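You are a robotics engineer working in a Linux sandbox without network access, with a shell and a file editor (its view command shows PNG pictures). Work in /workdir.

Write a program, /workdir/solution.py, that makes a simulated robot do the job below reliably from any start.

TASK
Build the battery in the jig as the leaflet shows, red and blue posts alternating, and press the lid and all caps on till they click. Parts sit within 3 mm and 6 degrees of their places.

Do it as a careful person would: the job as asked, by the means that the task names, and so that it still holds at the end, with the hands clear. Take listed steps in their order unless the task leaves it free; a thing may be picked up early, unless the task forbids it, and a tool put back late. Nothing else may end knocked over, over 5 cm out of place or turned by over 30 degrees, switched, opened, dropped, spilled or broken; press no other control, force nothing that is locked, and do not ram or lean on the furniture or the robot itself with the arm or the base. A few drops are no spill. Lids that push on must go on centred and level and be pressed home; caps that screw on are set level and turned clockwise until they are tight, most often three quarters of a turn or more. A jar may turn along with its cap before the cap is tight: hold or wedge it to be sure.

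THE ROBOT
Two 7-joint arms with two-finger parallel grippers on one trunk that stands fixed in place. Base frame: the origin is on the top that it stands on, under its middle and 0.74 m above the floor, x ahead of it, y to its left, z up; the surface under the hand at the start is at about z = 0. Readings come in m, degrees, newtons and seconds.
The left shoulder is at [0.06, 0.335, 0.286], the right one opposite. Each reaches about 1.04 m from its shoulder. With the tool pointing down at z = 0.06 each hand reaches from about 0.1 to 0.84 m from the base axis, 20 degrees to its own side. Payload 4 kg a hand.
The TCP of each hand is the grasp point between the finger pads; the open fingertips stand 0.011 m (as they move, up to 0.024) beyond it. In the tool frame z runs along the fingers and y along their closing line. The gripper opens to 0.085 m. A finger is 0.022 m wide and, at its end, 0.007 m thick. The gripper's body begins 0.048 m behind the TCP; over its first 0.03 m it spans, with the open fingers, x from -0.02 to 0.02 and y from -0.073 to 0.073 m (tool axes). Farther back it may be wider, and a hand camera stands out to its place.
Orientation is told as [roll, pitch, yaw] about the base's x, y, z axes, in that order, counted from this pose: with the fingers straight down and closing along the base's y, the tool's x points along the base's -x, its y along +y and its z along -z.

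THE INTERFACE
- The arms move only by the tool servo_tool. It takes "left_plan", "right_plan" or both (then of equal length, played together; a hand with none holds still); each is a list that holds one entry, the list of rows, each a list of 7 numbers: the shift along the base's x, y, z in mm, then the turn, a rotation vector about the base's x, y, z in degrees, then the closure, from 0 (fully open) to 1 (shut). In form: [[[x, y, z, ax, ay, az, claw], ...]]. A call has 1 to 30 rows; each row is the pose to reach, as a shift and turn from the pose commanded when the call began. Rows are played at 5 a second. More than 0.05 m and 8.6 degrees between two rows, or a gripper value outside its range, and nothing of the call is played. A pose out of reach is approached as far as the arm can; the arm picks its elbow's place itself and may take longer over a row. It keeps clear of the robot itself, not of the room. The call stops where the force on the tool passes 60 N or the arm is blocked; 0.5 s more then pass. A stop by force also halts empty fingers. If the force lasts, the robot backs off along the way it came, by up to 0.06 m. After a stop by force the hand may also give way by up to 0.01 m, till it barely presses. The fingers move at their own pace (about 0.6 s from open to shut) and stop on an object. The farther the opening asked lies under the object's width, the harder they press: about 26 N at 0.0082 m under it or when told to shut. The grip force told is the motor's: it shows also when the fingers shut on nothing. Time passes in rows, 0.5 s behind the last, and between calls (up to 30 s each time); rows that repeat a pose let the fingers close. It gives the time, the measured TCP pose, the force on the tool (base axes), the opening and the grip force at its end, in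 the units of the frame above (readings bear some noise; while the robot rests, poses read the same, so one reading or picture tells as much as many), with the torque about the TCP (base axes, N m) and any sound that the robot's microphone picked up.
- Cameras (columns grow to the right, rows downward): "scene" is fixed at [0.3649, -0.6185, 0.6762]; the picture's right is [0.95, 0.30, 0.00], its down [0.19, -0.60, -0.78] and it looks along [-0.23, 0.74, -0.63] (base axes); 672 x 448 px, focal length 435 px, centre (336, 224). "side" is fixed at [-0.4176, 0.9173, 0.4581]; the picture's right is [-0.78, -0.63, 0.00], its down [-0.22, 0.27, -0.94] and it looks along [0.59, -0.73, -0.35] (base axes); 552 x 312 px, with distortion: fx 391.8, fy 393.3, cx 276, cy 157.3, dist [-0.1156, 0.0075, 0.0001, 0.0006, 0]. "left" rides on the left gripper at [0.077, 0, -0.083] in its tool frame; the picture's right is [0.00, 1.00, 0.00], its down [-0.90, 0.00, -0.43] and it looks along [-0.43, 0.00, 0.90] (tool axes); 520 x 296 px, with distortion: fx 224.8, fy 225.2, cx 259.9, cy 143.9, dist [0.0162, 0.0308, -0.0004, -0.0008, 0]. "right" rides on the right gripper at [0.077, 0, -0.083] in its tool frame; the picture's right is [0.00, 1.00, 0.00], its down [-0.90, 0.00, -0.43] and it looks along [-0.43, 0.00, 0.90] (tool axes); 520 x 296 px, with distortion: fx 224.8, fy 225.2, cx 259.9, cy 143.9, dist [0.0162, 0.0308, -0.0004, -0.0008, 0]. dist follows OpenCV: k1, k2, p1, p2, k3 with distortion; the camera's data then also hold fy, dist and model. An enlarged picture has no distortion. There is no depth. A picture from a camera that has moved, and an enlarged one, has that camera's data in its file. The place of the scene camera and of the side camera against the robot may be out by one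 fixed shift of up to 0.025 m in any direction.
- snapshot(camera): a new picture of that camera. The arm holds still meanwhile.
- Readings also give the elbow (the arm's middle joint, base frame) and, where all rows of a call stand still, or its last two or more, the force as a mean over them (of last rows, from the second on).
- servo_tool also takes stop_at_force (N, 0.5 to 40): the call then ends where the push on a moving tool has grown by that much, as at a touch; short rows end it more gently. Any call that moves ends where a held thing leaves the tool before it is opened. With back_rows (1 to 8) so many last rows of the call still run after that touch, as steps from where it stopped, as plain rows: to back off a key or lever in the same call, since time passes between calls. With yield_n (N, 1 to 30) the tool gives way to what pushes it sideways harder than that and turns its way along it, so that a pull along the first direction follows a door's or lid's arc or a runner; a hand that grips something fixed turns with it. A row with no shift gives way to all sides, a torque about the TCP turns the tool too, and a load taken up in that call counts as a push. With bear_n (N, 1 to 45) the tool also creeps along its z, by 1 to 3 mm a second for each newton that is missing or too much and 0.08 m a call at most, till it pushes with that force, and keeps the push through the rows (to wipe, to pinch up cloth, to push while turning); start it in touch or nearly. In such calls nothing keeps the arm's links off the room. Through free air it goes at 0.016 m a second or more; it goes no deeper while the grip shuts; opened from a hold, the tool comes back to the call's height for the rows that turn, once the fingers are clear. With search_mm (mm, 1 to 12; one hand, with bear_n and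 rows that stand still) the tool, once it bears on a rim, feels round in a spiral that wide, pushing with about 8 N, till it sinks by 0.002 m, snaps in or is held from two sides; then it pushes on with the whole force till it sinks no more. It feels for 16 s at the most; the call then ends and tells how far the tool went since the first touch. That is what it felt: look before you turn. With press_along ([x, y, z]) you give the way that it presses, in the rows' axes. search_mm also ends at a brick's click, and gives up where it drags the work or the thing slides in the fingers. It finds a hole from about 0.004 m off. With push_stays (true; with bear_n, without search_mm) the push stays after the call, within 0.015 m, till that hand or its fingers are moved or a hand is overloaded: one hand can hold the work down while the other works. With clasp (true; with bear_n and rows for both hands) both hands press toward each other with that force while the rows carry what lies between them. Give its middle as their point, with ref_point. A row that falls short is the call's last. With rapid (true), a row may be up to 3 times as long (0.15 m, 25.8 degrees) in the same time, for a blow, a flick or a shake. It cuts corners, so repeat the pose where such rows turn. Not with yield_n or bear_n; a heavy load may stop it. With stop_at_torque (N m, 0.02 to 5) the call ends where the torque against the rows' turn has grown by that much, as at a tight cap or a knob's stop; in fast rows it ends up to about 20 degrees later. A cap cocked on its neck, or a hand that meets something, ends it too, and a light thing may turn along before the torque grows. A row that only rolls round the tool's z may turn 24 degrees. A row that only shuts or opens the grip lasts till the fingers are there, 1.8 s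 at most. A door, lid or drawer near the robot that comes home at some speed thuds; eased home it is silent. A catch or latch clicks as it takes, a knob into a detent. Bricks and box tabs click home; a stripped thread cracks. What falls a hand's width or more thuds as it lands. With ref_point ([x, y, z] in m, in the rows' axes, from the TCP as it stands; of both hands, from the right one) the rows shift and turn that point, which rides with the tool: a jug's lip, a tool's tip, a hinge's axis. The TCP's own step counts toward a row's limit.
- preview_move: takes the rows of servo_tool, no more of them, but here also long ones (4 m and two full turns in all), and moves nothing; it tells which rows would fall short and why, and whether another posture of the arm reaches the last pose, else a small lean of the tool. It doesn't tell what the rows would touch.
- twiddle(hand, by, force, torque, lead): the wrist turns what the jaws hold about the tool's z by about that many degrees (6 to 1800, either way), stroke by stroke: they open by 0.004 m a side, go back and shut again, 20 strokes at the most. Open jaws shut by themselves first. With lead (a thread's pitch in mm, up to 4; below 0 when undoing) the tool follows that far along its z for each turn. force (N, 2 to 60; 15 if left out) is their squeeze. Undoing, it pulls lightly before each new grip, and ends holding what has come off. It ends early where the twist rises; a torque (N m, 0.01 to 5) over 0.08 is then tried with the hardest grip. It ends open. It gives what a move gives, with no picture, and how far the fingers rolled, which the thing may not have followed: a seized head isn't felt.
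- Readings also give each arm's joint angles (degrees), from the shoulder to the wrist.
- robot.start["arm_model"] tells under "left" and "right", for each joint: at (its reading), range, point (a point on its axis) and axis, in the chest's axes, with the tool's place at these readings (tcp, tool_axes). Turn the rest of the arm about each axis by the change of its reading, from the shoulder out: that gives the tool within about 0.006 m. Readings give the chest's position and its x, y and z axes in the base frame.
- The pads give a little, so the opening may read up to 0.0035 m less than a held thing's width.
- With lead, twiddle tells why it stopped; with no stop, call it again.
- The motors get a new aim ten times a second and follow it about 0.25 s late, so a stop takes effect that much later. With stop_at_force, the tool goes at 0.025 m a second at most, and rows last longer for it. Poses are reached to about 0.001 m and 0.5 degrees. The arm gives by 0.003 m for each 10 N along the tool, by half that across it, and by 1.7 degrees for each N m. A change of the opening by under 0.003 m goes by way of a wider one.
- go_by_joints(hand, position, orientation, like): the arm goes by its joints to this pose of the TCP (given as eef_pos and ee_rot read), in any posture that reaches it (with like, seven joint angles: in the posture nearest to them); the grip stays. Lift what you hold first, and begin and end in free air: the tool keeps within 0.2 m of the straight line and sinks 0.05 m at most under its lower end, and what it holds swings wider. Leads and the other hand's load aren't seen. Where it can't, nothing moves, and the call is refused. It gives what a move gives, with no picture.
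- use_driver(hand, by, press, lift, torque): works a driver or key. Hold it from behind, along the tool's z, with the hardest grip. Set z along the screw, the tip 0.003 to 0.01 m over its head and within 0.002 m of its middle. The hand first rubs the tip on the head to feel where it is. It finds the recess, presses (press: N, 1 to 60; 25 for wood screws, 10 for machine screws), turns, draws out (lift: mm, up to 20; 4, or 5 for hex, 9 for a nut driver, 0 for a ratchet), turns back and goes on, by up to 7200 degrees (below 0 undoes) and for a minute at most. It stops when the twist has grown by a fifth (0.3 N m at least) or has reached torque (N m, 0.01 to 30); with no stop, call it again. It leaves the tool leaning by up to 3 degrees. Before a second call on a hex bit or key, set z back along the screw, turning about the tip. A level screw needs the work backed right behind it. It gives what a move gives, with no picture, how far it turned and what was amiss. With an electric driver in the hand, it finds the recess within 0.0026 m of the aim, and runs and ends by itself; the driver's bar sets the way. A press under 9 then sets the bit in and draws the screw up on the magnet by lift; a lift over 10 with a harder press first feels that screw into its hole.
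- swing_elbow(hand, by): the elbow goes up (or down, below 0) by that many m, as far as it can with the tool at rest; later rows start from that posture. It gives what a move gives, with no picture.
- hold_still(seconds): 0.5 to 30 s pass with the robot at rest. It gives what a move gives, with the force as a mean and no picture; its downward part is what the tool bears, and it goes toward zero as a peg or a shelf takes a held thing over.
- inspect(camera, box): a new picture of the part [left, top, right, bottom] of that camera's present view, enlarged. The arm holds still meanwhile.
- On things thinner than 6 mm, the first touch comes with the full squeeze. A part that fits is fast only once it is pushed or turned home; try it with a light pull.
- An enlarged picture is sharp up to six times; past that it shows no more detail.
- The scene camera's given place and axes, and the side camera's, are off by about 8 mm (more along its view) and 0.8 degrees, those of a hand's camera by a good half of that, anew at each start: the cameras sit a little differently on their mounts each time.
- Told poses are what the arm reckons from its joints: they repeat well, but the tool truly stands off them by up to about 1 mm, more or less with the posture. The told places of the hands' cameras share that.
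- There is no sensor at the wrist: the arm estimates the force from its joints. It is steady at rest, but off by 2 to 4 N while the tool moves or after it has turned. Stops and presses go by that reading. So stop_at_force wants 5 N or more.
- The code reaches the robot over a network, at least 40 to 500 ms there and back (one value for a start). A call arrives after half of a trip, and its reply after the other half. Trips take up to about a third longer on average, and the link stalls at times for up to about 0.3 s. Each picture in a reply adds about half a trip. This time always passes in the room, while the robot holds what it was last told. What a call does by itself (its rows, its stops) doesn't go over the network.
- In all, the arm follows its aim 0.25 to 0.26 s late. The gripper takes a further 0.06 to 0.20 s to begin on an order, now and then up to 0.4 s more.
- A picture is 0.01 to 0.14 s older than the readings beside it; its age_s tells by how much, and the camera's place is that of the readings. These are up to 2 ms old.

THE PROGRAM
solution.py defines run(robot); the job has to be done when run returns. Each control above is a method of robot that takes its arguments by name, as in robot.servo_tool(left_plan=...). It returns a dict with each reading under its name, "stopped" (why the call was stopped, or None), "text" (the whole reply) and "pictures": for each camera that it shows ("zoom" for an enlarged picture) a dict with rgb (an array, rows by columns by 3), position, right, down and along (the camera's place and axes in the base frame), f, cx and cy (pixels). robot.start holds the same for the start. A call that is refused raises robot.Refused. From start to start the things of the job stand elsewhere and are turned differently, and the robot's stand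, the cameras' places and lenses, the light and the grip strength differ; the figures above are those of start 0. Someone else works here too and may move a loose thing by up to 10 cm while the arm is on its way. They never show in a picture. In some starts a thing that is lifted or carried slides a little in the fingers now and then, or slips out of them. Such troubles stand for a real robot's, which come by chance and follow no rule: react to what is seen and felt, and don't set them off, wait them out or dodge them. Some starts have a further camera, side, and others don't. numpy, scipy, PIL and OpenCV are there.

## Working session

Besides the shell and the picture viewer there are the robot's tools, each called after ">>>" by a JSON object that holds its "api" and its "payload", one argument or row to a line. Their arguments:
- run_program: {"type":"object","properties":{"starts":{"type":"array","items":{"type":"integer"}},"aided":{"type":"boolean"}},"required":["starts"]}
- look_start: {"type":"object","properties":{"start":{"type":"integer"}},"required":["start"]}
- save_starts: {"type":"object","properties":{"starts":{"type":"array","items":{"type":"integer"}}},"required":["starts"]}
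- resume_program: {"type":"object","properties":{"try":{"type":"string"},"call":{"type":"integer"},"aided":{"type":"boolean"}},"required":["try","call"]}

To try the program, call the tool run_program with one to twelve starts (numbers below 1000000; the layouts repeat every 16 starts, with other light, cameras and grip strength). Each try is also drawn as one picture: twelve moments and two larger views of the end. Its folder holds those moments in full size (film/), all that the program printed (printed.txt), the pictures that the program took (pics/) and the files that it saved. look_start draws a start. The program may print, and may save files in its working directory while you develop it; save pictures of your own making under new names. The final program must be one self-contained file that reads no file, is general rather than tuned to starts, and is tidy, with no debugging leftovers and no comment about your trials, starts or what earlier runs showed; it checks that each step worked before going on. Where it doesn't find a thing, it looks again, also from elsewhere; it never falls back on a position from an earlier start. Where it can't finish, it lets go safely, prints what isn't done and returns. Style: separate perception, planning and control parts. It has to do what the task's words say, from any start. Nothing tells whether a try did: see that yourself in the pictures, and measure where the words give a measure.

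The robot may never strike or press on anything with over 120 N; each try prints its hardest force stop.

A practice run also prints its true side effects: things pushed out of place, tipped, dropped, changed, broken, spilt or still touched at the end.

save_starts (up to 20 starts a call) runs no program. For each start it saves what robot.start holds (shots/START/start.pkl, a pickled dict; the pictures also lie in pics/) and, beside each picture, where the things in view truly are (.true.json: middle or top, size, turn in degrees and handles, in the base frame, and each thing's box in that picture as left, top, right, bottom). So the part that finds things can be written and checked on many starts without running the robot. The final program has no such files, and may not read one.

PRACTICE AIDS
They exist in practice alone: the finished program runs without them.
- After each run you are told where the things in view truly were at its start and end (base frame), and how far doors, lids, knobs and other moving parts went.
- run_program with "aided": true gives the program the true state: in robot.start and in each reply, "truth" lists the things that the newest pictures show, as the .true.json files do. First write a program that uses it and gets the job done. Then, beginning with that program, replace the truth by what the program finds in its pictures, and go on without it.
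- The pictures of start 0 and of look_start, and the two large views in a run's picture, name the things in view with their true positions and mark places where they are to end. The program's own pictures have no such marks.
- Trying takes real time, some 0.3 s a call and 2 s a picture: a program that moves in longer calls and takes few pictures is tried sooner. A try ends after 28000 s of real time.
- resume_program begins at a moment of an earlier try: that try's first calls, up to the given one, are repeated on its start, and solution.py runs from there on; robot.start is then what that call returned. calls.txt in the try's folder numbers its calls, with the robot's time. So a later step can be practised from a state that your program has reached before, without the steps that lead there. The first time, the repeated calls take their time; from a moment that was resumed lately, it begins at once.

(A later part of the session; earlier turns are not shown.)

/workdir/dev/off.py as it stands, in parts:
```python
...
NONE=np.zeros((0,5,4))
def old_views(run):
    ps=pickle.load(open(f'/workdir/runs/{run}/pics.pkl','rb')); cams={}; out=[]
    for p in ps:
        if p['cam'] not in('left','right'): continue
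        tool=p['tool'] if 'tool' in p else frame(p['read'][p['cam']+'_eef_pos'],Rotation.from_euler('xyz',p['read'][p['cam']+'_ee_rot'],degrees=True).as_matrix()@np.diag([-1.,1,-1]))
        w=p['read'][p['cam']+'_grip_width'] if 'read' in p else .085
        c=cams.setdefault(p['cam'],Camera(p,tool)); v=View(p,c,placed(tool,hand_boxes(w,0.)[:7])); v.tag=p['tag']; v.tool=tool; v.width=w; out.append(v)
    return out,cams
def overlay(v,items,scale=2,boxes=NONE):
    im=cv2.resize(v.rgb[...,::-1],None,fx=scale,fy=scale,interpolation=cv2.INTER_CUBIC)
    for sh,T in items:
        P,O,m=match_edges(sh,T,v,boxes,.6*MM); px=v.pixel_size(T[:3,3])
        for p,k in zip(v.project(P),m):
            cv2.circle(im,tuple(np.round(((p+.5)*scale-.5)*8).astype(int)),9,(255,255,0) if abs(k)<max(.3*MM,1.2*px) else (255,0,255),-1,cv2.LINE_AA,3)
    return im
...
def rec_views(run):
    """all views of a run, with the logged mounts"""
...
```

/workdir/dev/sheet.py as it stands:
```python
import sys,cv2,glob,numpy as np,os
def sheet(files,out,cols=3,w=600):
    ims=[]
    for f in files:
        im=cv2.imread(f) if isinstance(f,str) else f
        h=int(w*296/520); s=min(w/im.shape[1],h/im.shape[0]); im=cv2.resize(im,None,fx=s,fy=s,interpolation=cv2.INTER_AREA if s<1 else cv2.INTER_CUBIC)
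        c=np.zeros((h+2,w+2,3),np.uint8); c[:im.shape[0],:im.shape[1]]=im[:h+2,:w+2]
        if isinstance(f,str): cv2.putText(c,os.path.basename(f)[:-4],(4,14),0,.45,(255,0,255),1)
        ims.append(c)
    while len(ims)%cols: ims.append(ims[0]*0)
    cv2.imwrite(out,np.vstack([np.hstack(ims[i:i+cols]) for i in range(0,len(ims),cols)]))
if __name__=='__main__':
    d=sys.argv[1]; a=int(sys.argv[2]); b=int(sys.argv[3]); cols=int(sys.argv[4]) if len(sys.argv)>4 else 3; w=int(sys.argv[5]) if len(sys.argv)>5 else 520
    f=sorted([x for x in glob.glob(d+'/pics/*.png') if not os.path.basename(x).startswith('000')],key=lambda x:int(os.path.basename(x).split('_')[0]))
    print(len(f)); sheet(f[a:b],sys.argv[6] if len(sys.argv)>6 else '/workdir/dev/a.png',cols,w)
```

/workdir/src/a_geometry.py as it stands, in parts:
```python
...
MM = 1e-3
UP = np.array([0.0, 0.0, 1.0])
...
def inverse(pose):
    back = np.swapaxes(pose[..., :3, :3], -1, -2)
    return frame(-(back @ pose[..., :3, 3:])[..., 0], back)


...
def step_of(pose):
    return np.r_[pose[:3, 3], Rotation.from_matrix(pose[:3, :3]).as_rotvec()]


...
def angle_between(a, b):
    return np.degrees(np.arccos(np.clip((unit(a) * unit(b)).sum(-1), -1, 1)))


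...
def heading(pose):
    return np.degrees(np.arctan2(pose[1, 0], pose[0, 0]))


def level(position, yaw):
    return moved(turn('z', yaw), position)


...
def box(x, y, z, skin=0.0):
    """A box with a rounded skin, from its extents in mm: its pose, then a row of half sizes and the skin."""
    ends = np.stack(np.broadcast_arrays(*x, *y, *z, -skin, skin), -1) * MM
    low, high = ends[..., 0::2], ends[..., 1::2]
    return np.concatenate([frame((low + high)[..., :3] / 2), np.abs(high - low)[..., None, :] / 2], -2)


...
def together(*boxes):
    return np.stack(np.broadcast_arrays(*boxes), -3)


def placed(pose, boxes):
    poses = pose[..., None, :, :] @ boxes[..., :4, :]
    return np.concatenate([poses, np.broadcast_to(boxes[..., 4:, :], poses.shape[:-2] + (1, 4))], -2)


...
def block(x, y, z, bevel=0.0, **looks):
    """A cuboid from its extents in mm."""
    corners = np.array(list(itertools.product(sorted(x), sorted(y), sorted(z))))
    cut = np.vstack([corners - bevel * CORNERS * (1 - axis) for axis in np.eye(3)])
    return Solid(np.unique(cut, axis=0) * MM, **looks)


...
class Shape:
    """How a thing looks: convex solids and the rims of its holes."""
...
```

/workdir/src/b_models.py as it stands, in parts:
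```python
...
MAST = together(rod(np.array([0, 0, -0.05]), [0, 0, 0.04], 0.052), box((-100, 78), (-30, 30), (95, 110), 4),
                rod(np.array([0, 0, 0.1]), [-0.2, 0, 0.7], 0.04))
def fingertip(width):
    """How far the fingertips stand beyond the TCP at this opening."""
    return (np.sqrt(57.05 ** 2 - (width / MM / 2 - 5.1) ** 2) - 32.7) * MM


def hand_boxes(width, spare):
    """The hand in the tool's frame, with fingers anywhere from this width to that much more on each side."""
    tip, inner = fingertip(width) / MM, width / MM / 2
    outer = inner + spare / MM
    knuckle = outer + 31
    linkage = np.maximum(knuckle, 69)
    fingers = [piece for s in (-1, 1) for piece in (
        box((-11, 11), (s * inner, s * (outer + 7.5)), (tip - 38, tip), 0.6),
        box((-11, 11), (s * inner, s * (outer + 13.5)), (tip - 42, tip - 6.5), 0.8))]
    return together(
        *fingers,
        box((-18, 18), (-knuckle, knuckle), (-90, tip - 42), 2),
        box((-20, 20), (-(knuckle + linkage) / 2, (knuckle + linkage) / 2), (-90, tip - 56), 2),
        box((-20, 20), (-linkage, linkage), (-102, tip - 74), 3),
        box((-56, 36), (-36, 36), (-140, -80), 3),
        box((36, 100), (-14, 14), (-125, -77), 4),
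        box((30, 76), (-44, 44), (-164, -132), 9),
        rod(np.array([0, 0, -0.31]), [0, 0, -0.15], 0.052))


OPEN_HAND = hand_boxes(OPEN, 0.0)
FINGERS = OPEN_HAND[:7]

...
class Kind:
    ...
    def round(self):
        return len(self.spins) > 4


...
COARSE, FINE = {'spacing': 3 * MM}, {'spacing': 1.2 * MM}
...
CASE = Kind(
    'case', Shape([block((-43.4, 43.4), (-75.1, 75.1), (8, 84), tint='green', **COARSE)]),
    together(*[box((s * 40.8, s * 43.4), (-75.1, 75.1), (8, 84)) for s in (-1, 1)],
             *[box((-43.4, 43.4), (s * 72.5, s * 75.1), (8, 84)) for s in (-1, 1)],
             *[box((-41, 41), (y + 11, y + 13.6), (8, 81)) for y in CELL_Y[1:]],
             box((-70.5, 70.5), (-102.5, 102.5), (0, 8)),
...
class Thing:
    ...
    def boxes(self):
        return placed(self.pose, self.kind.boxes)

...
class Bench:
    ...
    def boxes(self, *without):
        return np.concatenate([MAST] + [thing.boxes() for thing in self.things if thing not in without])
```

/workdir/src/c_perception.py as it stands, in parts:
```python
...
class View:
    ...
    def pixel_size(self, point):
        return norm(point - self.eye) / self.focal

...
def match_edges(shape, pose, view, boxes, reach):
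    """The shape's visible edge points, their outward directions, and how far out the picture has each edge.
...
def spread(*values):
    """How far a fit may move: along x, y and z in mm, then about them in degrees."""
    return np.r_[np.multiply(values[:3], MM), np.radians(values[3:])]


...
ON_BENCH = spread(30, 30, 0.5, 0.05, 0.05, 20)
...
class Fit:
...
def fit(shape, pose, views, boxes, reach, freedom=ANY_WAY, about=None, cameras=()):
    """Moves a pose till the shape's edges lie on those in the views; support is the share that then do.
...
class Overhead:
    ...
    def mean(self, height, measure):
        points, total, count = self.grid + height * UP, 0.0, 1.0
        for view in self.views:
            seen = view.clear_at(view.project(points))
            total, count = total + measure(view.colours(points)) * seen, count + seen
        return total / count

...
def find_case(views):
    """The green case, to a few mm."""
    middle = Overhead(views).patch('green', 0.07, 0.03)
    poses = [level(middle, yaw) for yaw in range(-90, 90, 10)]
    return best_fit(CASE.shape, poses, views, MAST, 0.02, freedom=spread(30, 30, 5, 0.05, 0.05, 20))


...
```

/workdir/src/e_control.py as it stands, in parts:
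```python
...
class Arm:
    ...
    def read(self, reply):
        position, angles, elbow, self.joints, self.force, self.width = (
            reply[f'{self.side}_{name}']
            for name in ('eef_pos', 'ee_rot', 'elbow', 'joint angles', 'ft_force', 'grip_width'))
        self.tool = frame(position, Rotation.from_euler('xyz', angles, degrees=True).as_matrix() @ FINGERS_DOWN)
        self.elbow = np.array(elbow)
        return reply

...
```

View /workdir/dev/a.png

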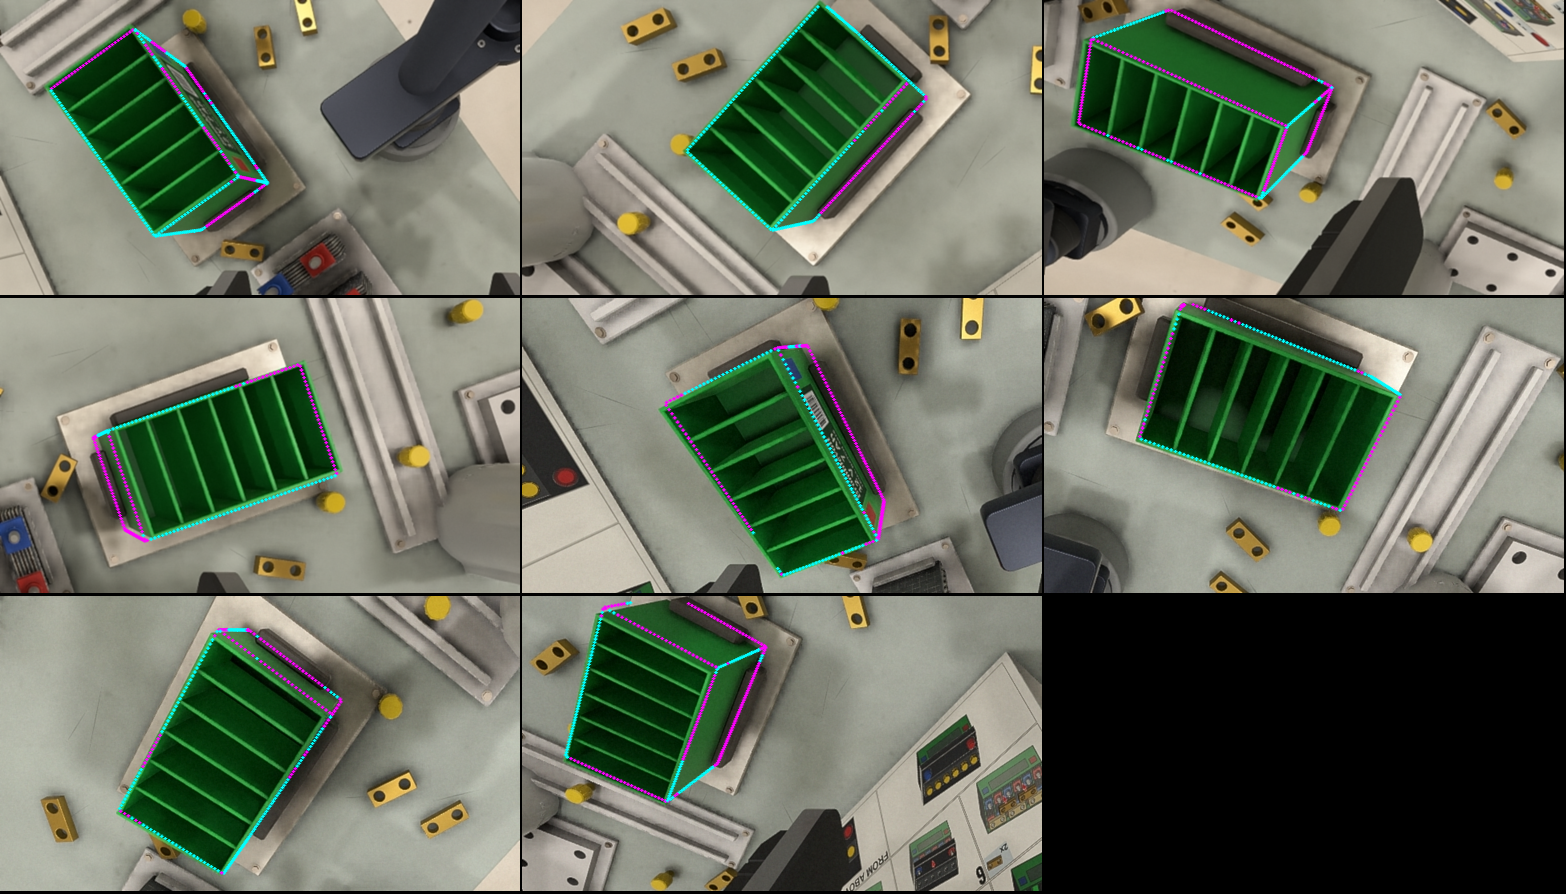

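```bash
cd /workdir && python3 - <<'E'
import re
p='src/b_models.py'; s=open(p).read()
s=s.replace("""(tip - 42, tip - 6.5), 0.8))]""","""(tip - 42, tip - 6.5), 0.8),
        box((-18, 18), (s * inner, s * knuckle), (-90, tip - 42), 2))]""")
s=s.replace("""        box((-18, 18), (-knuckle, knuckle), (-90, tip - 42), 2),
""","")
s=s.replace("FINGERS = OPEN_HAND[:7]","FINGERS = OPEN_HAND[:6]")
s=s.replace("(8, 84), tint='green', **COARSE)])","(8, 84), tint='green', creases=False, **COARSE)])")
open(p,'w').write(s)
E
sed -i 's/hand_boxes(w,0.)\[:7\]/hand_boxes(w,0.)[:6]/' dev/off.py
cat > dev/t2.py <<'E'
exec(open('/workdir/dev/off.py').read())
def _p(T): return f"[{T[0,3]*1e3:.1f} {T[1,3]*1e3:.1f} {T[2,3]*1e3:.1f} yaw {heading(T):.2f} tilt {angle_between(T[:3,2],UP):.1f}]"
JIG=Shape(CASE.shape.solids+[block((-70.5, 70.5), (-102.5, 102.5), (0, 8),**COARSE)])
for st,y in ((0,.2),(5,-.1),(7,-.2),(13,-.1)):
    vs,pilot,bench=rec_views(f'011_start{st}')
    cams=[a.camera for a in pilot.arms]
    for c in cams: c.mount=np.zeros(6)
    t=time.time(); r=find_case([v for v in vs if v.wide]); print(st,_p(r.pose),round(r.support,2),round(time.time()-t,1))
    pose=level(r.pose[:3,3]*[1,1,0],heading(r.pose))
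    for name,shape,views,nb in (('all',CASE.shape,vs,5),('zoom',CASE.shape,[v for v in vs if not v.wide],5),('jig',JIG,vs,4)):
        for c in cams: c.mount=np.zeros(6)
        t=time.time(); f=Fit(pose,0)
        for reach in (0.012,0.002):
            f=fit(shape,level(f.pose[:3,3]*[1,1,0],heading(f.pose)),views,np.concatenate([MAST,placed(f.pose,CASE.boxes[-nb:])]),reach,ON_BENCH,cameras=cams)
            print('   ',name,_p(f.pose),round(f.support,2),[(c.mount*1e3).round(1) for c in cams],round(time.time()-t,1))
E
python3 dev/t2.py
```

```text
0 [205.2 189.1 -5.2 yaw -0.16 tilt 0.0] 0.68 4.9
    all [200.6 197.8 -0.4 yaw -0.22 tilt 0.0] 0.83 [array([-1.4, -3.6, -3.2, 11.9, -0.8,  3.4]), array([ 2. , -1.9, -6.5, 12.7,  0.3,  3.4])] 0.5
    all [200.5 197.7 -0.4 yaw -0.18 tilt 0.0] 0.84 [array([-1.7, -3.4, -3.1, 12.6, -0.9,  3.3]), array([ 1.6, -1.8, -6.4, 12.2,  0.7,  3. ])] 0.7
    zoom [202.0 196.8 -0.1 yaw -1.39 tilt 0.0] 0.77 [array([-4.8,  1.8, -6.6, 10.6, 10.5, 28. ]), array([ 1.9, -3.3, -6.8, 11.3,  2.5, 24.5])] 0.2
    zoom [201.4 197.5 -0.1 yaw -0.99 tilt 0.0] 0.76 [array([-2.9, -2.4, -9.4, -2.1,  7.7, 25.5]), array([ 0.9, -4.3, -6.5,  7.5,  4.9, 18.9])] 0.3
    jig [200.0 198.4 -0.2 yaw -0.17 tilt 0.0] 0.88 [array([-4.8, -6.8, -2. ,  6.1,  3.8,  2.8]), array([ 2.7, -2. , -2.9, 12.9,  0.1,  2.4])] 1.0
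    jig [200.0 198.7 -0.5 yaw -0.15 tilt 0.0] 0.9 [array([-3.2, -7.2, -1.7,  6.9,  0.6,  1. ]), array([ 2.7, -2.3, -2.7, 12.2,  0.1,  2.1])] 1.4
5 [203.1 -107.3 -12.1 yaw -0.05 tilt 0.0] 0.73 3.8
    all [199.3 -100.2 -0.9 yaw 0.01 tilt 0.0] 0.91 [array([ 3.9,  2.1, -6.3,  7.3,  2.9,  5.7]), array([  3.9,   6. , -12.4,  -1. ,   5.3,   1.7])] 0.6
    all [199.3 -100.3 -0.7 yaw -0.03 tilt 0.0] 0.92 [array([ 4.3,  0.7, -6. ,  3.7,  2.4,  5.1]), array([  4.2,   5.4, -12.5,  -2.6,   4.7,   1.3])] 0.8
    zoom [199.2 -100.5 -0.3 yaw 0.37 tilt 0.0] 0.9 [array([ 0.2,  3.2, -9.2,  7.6, 12.9,  0.5]), array([  3.9,   4.1, -12.7,  -6.2,   5.6,   1.8])] 0.2
    zoom [199.4 -100.8 -0.5 yaw 0.18 tilt 0.0] 0.92 [array([ 0. ,  3.2, -9.3,  7.8, 12.8,  2.7]), array([  3. ,   5.1, -12.7,  -4.4,   7.2,  -0.2])] 0.3
    jig [198.9 -100.3 -0.3 yaw 0.09 tilt 0.1] 0.9 [array([ 4.3,  1.4, -5.4,  7.6,  3.1,  2.9]), array([  6.1,   3.4, -11.3,  -7.5,   1.3,   0.6])] 1.0
    jig [198.8 -100.2 -0.3 yaw 0.09 tilt 0.0] 0.9 [array([ 4.2,  1.4, -5.4,  7.5,  3.3,  3.2]), array([  4.5,   2. , -10.9, -10.6,   5.1,   1. ])] 1.5
7 [201.3 -197.8 -7.6 yaw -0.27 tilt 0.0] 0.79 4.0
    all [200.3 -199.2 -0.8 yaw -0.11 tilt 0.0] 0.89 [array([ 1.4, -0.2, -3.5,  3.3,  3.8, -4.5]), array([-4.2,  2.3, -2.6,  6.2, 14. , -0. ])] 0.6
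    all [200.4 -199.1 -0.7 yaw -0.10 tilt 0.0] 0.88 [array([ 1.5, -0.1, -3.7,  3.4,  3.6, -4.5]), array([-4. ,  2.3, -2.5,  6.2, 13.9,  0.1])] 0.9
    zoom [200.3 -199.3 -0.1 yaw -0.25 tilt 0.0] 0.87 [array([ 2.7, -1.5, -4. , -0.9,  0. , -4.5]), array([ 0.5,  2.3, -1. ,  3.6,  6.1,  1.4])] 0.2
    zoom [200.3 -199.4 -0.1 yaw -0.26 tilt 0.0] 0.86 [array([ 3. , -1.7, -4.1, -1.8, -0.7, -4.5]), array([ 0.4,  2.2, -1.2,  3.3,  6.4,  1.3])] 0.3
    jig [199.9 -199.1 -0.4 yaw -0.08 tilt 0.0] 0.91 [array([ 3.3, -1.2, -0.5,  4.8, -3.3, -6.2]), array([-1.4, -0.4, -1. , -0.1,  8.2, -0.2])] 1.3
    jig [199.9 -199.0 -0.2 yaw -0.03 tilt 0.0] 0.92 [array([ 0.9, -0.9,  0.4,  5.3,  3.5, -5.7]), array([-1.2, -0.9, -1.1, -1.4,  8. , -0.5])] 1.8
13 [196.2 -103.4 -4.3 yaw -0.26 tilt 0.0] 0.72 3.8
    all [199.8 -100.7 -0.4 yaw 0.09 tilt 0.1] 0.88 [array([ 3.8,  5.3,  1. ,  0.2,  1.1, -4.8]), array([-0.3,  0.7, -8.8, -5.6,  8. , -7.9])] 0.6
    all [199.7 -100.5 -0.1 yaw 0.07 tilt 0.0] 0.92 [array([ 3.5,  3. ,  2.1, -4.2,  1.8, -4.7]), array([-0.2,  0.4, -8.9, -6.6,  7.7, -7.6])] 0.9
    zoom [199.5 -100.9 -0.3 yaw 0.12 tilt 0.1] 0.89 [array([ 4.1,  5.4,  1.4,  0.6,  0.5, -5.9]), array([ 0.6,  0.3, -8.6, -6.5,  6.9, -7.9])] 0.3
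    zoom [199.7 -100.7 -0.2 yaw 0.10 tilt 0.0] 0.92 [array([ 3.6,  3.5,  3. , -1.9,  1.5, -6.2]), array([ 0.4,  0.3, -8.5, -6.5,  7.1, -7.5])] 0.4
    jig [199.6 -100.5 -0.1 yaw 0.06 tilt 0.0] 0.88 [array([ 2. ,  3. ,  2.9, -4.3,  5. , -3.8]), array([ 2.2, -0.6, -4.3, -8.3,  0.8, -7.7])] 1.5
    jig [199.5 -100.5 -0.2 yaw 0.11 tilt 0.0] 0.88 [array([ 1.3,  2.8,  2.9, -4.9,  6.9, -3.6]), array([ 2.3, -0.7, -4.3, -8.4,  0.8, -8. ])] 2.1
```

```bash
cd /workdir && cat >> dev/off.py <<'E'
def _p(T): return f"[{T[0,3]*1e3:.1f} {T[1,3]*1e3:.1f} {T[2,3]*1e3:.1f} yaw {heading(T):.2f} tilt {angle_between(T[:3,2],UP):.1f}]"
E
cat > dev/t2.py <<'E'
exec(open('/workdir/dev/off.py').read())
JIG=Shape(CASE.shape.solids+[block((-70.5, 70.5), (-102.5, 102.5), (0, 8),**COARSE)])
for st,y in ((0,.2),):
    vs,pilot,bench=rec_views(f'011_start{st}')
    cams=[a.camera for a in pilot.arms]
    pose=level([.2,y,0],0)
    for name,shape,views,nb in (('all',CASE.shape,vs,5),('jig',JIG,vs,4)):
        for c in cams: c.mount=np.zeros(6)
        t=time.time(); f=Fit(pose,0)
        for reach in (0.012,0.008,0.006,0.004,.004,.004):
            f=fit(shape,level(f.pose[:3,3]*[1,1,0],heading(f.pose)),views,np.concatenate([MAST,placed(f.pose,CASE.boxes[-nb:])]),reach,ON_BENCH,cameras=cams)
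            print('   ',name,_p(f.pose),round(f.support,2),[(c.mount*1e3).round(1) for c in cams],round(time.time()-t,1))
    B=np.concatenate([MAST,placed(f.pose,CASE.boxes[-nb:])])
    for v in vs:
        m=match_edges(shape,f.pose,v,B,.003)[2]
        if len(m)>20: print(v.n,v.wide,cams.index(v.camera),len(m),np.isfinite(m).mean().round(2),(np.nanmedian(m)*1e3).round(2),(np.nanpercentile(abs(m),[50,80])*1e3).round(2),(v.pixel_size(f.pose[:3,3])*1e3).round(2))
    sheet([overlay(v,[(shape,f.pose)],2,B) for v in vs if not v.wide],'dev/a.png',3,640)
E
python3 dev/t2.py; grep -h -A8 '"battery case"' shots/0/pics/*scene.true.json | head -20; grep -c . runs/011_start0/log.txt; grep -v reply runs/011_start0/log.txt | tail -22 | cut -c1-150
```

```text
    all [199.9 198.8 -0.7 yaw -0.02 tilt 0.0] 0.91 [array([ 0.7, -4.5,  0. , 15.7, -9.5, -2.4]), array([ 0.9, -3. , -4.1,  9.1,  5.1,  0.7])] 1.0
    all [199.8 198.8 -0.8 yaw -0.02 tilt 0.0] 0.92 [array([ 0.4, -5. , -0.1, 14.3, -9.1, -2.4]), array([ 0.9, -3.1, -4.1,  9. ,  5.1,  0.6])] 1.6
    all [199.8 198.8 -0.8 yaw -0.02 tilt 0.0] 0.91 [array([ 0.6, -5. , -0.1, 14.4, -9.3, -2.4]), array([ 0.9, -3.1, -4.1,  9. ,  5.2,  0.6])] 2.2
    all [199.8 198.8 -0.8 yaw -0.02 tilt 0.0] 0.92 [array([ 0.4, -5. , -0.1, 14.3, -9. , -2.4]), array([ 0.9, -3.1, -4.1,  9. ,  5.1,  0.6])] 2.6
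    all [199.8 198.8 -0.8 yaw -0.02 tilt 0.0] 0.91 [array([ 0.6, -5. , -0.1, 14.4, -9.3, -2.4]), array([ 0.9, -3.1, -4.1,  9. ,  5.2,  0.6])] 3.0
    all [199.8 198.8 -0.8 yaw -0.02 tilt 0.0] 0.92 [array([ 0.6, -4.9, -0.1, 14.6, -9.3, -2.4]), array([ 0.9, -3.1, -4.1,  9. ,  5.2,  0.6])] 3.5
    jig [199.9 199.0 -0.5 yaw -0.02 tilt 0.0] 0.94 [array([-1.8, -8.6,  1.8,  5.9, -4. , -1.6]), array([ 2.4, -2.5, -2.6, 11.6,  1. ,  0.2])] 1.3
    jig [199.9 199.0 -0.5 yaw -0.05 tilt 0.0] 0.94 [array([-0.9, -7.7,  1.1,  7.8, -5.4, -1.9]), array([ 2.4, -2.5, -2.7, 11.8,  0.9,  0.6])] 2.7
    jig [199.9 199.0 -0.5 yaw -0.05 tilt 0.0] 0.94 [array([-1. , -7.7,  1.1,  7.8, -5.4, -1.9]), array([ 2.4, -2.5, -2.7, 11.8,  0.9,  0.6])] 3.7
    jig [199.9 199.1 -0.5 yaw -0.03 tilt 0.0] 0.94 [array([-1.4, -7.8,  1.8,  7.8, -4.6, -1.8]), array([ 2.4, -2.6, -2.6, 11.6,  1. ,  0.5])] 4.3
    jig [199.9 199.1 -0.5 yaw -0.04 tilt 0.0] 0.94 [array([-1.4, -7.7,  1.8,  7.8, -4.6, -1.8]), array([ 2.4, -2.6, -2.7, 11.6,  0.9,  0.5])] 5.0
    jig [199.9 199.1 -0.5 yaw -0.04 tilt 0.0] 0.94 [array([-1.4, -7.8,  1.8,  7.7, -4.6, -1.8]), array([ 2.4, -2.6, -2.6, 11.6,  1. ,  0.5])] 5.7
9 True 0 372 0.95 -0.04 [0.62 1.26] 2.22
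11 True 0 346 0.99 0.16 [0.66 1.94] 2.13
13 True 0 411 1.0 -0.17 [0.93 1.65] 2.14
16 True 0 296 0.91 -0.83 [0.94 1.67] 2.24
19 True 0 410 0.99 -0.75 [0.97 1.72] 2.4
22 True 0 335 0.99 -0.43 [0.98 1.84] 2.59
25 True 0 340 0.99 0.14 [0.46 1.23] 2.77
28 True 0 171 0.99 0.23 [0.75 2.29] 2.92
31 True 0 90 0.99 0.35 [0.51 1.33] 3.01
35 True 1 238 1.0 -0.35 [0.65 1.34] 2.34
37 True 1 436 1.0 -0.07 [0.53 1.63] 2.31
39 True 1 274 0.99 0.05 [0.49 1.32] 2.52
61 False 1 324 0.97 -0.19 [0.42 1.08] 1.26
64 False 1 305 1.0 -0.11 [0.31 0.56] 0.82
66 False 1 316 0.96 0.05 [0.14 0.3 ] 0.89
68 False 1 355 1.0 -0.15 [0.45 0.7 ] 0.79
75 False 0 338 0.99 0.13 [0.6  1.16] 1.09
80 False 0 418 1.0 -0.42 [0.78 1.41] 1.04
82 False 0 385 0.98 -0.16 [0.54 1.26] 1.45
89
70s #52 go right [95.8 -667.9 359.3 yaw 35.9 tilt 155.1] q [-78  16  29  85 -22 101 143] 
73s #55   swing_elbow right [-95.4, 16.8, 39.0, 85.3, -24.4, 102.5, 146.1]
73s #55 go right [-45.0 -653.3 360.1 yaw 11.8 tilt 155.0] q [-95  17  39  85 -24 102 146] 
73s #56 find_case [206.4 193.6 0.1 yaw -0.7 tilt 0.0] 0.66 cpu 4.0
80s #57 go left [290.3 728.4 349.8 yaw -164.4 tilt 179.9] q [ -54   20   10   74   -3   86 -132] 
91s #60   swing_elbow right [54.9, 18.3, -20.7, 125.1, -28.2, 20.5, 65.7]
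91s #60 go right [104.4 87.3 159.0 yaw 114.3 tilt 154.9] q [ 55  18 -21 125 -28  20  66] cpu 0.8
98s #63 go right [237.9 159.0 350.2 yaw -20.1 tilt 179.8] q [ 79  30  18  60  -9  92 -84] 
101s #65 go right [114.8 186.9 249.6 yaw 54.0 tilt 155.0] q [ 96  19   4 100  21  43 -52] 
107s #67 go right [203.9 64.8 350.4 yaw -79.9 tilt 179.9] q [  88   15   24   82   -6   84 -144] 
111s #70   swing_elbow right [31.5, 20.0, 41.8, 78.2, -13.1, 86.8, -136.9]
116s #72   swing_elbow right [-35.8, 22.1, 37.9, 74.6, -13.4, 87.6, -137.8]
116s #72 go right [290.0 -727.3 350.7 yaw 150.1 tilt 179.9] q [ -36   22   38   75  -13   88 -138] 
123s #74   swing_elbow left [27.3, 16.1, -19.8, 80.6, 5.3, 84.4, -95.1]
123s #74 go left [372.0 49.1 350.5 yaw 48.2 tilt 179.8] q [ 27  16 -20  81   5  84 -95] 
128s #77   swing_elbow left [34.1, 16.1, -20.2, 80.7, 5.5, 84.2, -4.7]
133s #79   swing_elbow left [39.9, 16.3, -21.9, 80.7, 5.9, 84.3, 84.8]
133s #79 go left [294.5 -17.7 349.6 yaw -146.4 tilt 179.9] q [ 40  16 -22  81   6  84  85] 
138s #81 go left [430.8 527.3 349.9 yaw -61.6 tilt 154.8] q [-31  18  20  82 -29  91 115] 
138s #82 add case [201.2 197.5 0.5 yaw -0.5 tilt 0.0] 
138s #82 calibrate [array([ 1.3,  2.2, -5.3, 19.9, -3.1,  9.9]), array([ 2. , -3.3, -6.7,  9.7, -0.8,  9.2])] cpu 6.1
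138s #82 END cpu 8
```

View /workdir/dev/a.png

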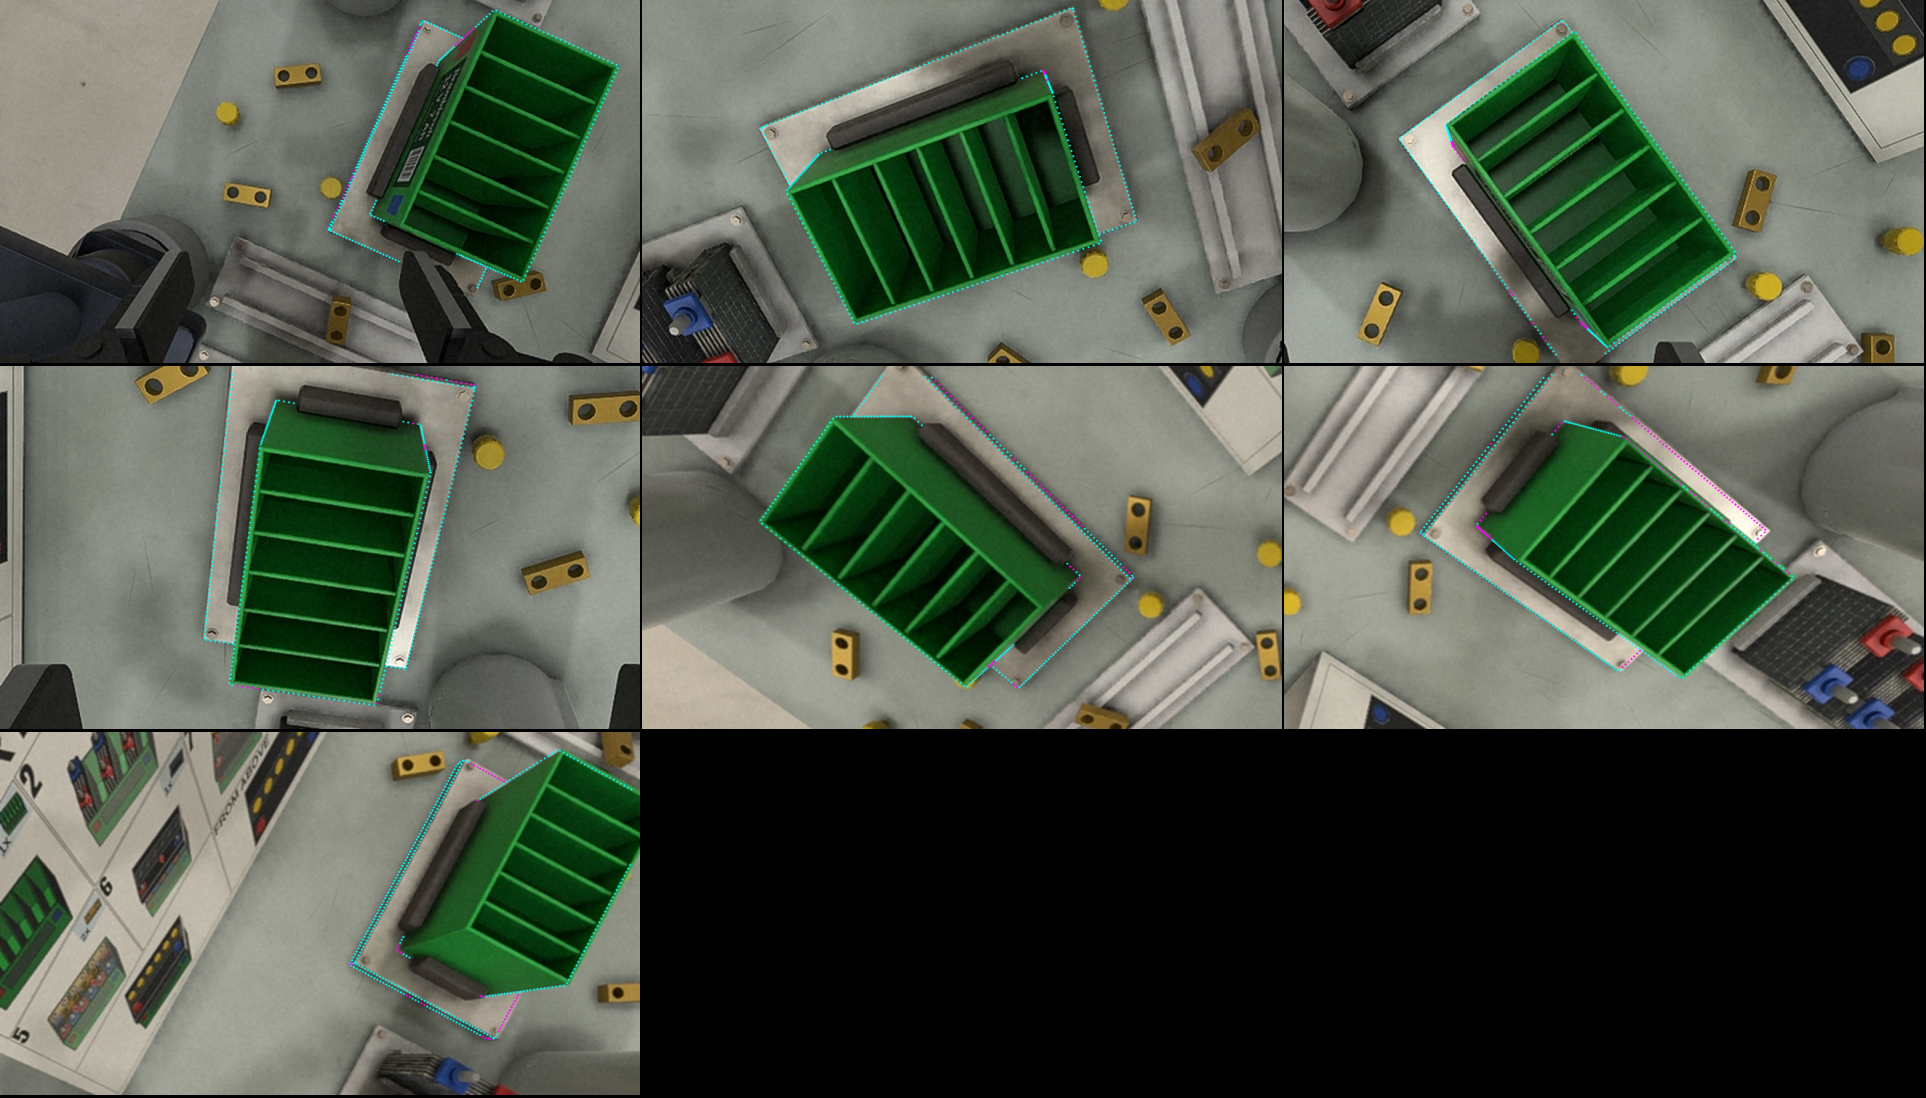

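```bash
cd /workdir && cat > dev/t2.py <<'E'
exec(open('/workdir/dev/off.py').read())
_t=tint_of
def tint_of(rgb,tint):
    if tint=='black': return 70/(70+rgb.max(-1))
    return _t(rgb,tint)
import copy
ims=[]
for st in (0,5,7,13):
    vs,pilot,bench=rec_views(f'011_start{st}')
    for a in pilot.arms:
        a.camera.mount=np.zeros(6)
        w=[v for v in vs if v.wide and v.camera is a.camera]
        v=copy.copy(w[0]); v.rgb=np.percentile([x.rgb for x in w],70,axis=0).astype(np.uint8); v.robot=NONE
        h=v.width/2/MM; tip=fingertip(v.width)/MM
        P=Shape([block((-11,11),(s*h,s*(h+7.5)),(tip-36,tip),tint='black',creases=False,spacing=MM) for s in (-1,1)])
        B=placed(v.tool,together(*[box((-20,20),(s*(h+7),s*90),(-60,20)) for s in (-1,1)],box((-20,30),(-90,90),(-60,tip-33))))
        f=fit(P,v.tool,[v],B,.01,spread(8,8,8,.6,.6,.6),about=v.tool)
        f=fit(P,f.pose,[v],placed(f.pose@inverse(v.tool),B),.002,spread(8,8,8,.6,.6,.6),about=v.tool)
        print(st,a.side,[x.width for x in w][:3],(step_of(inverse(v.tool)@f.pose)*1e3).round(1),round(f.support,2))
        ims.append(overlay(v,[(P,f.pose)],4,placed(f.pose@inverse(v.tool),B))[4*170:,4*130:4*390])
sheet(ims[:4],'dev/a.png',2,900)
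E
python3 dev/t2.py
```

```text
0 left [0.0853, 0.0853, 0.0853] [ 0.  0.  0. -0. -0.  0.] 0.0
0 right [0.0853, 0.0853, 0.0853] [ 0.  0.  0.  0.  0. -0.] 0.0
5 left [0.0851, 0.0851, 0.0851] [-2.5 -4.5  3.3  3.6 -2.2 -5.1] 1.0
5 right [0.0851, 0.0851, 0.0851] [ 0.2 -3.1  8.3  2.   0.5 -1.4] 0.64
7 left [0.0852, 0.0852, 0.0852] [-0.  0.  0.  0. -0. -0.] 0.0
7 right [0.0852, 0.0852, 0.0852] [-5.8 -2.7  3.6  0.8 -0.4 -0.7] 0.56
13 left [0.0852, 0.0852, 0.0852] [ 0.1 -5.   2.8 -1.9 -0.1  3.2] 0.57
13 right [0.0852, 0.0852, 0.0852] [-6.4 -4.   7.7 -4.7 -0.   6.3] 0.58
```

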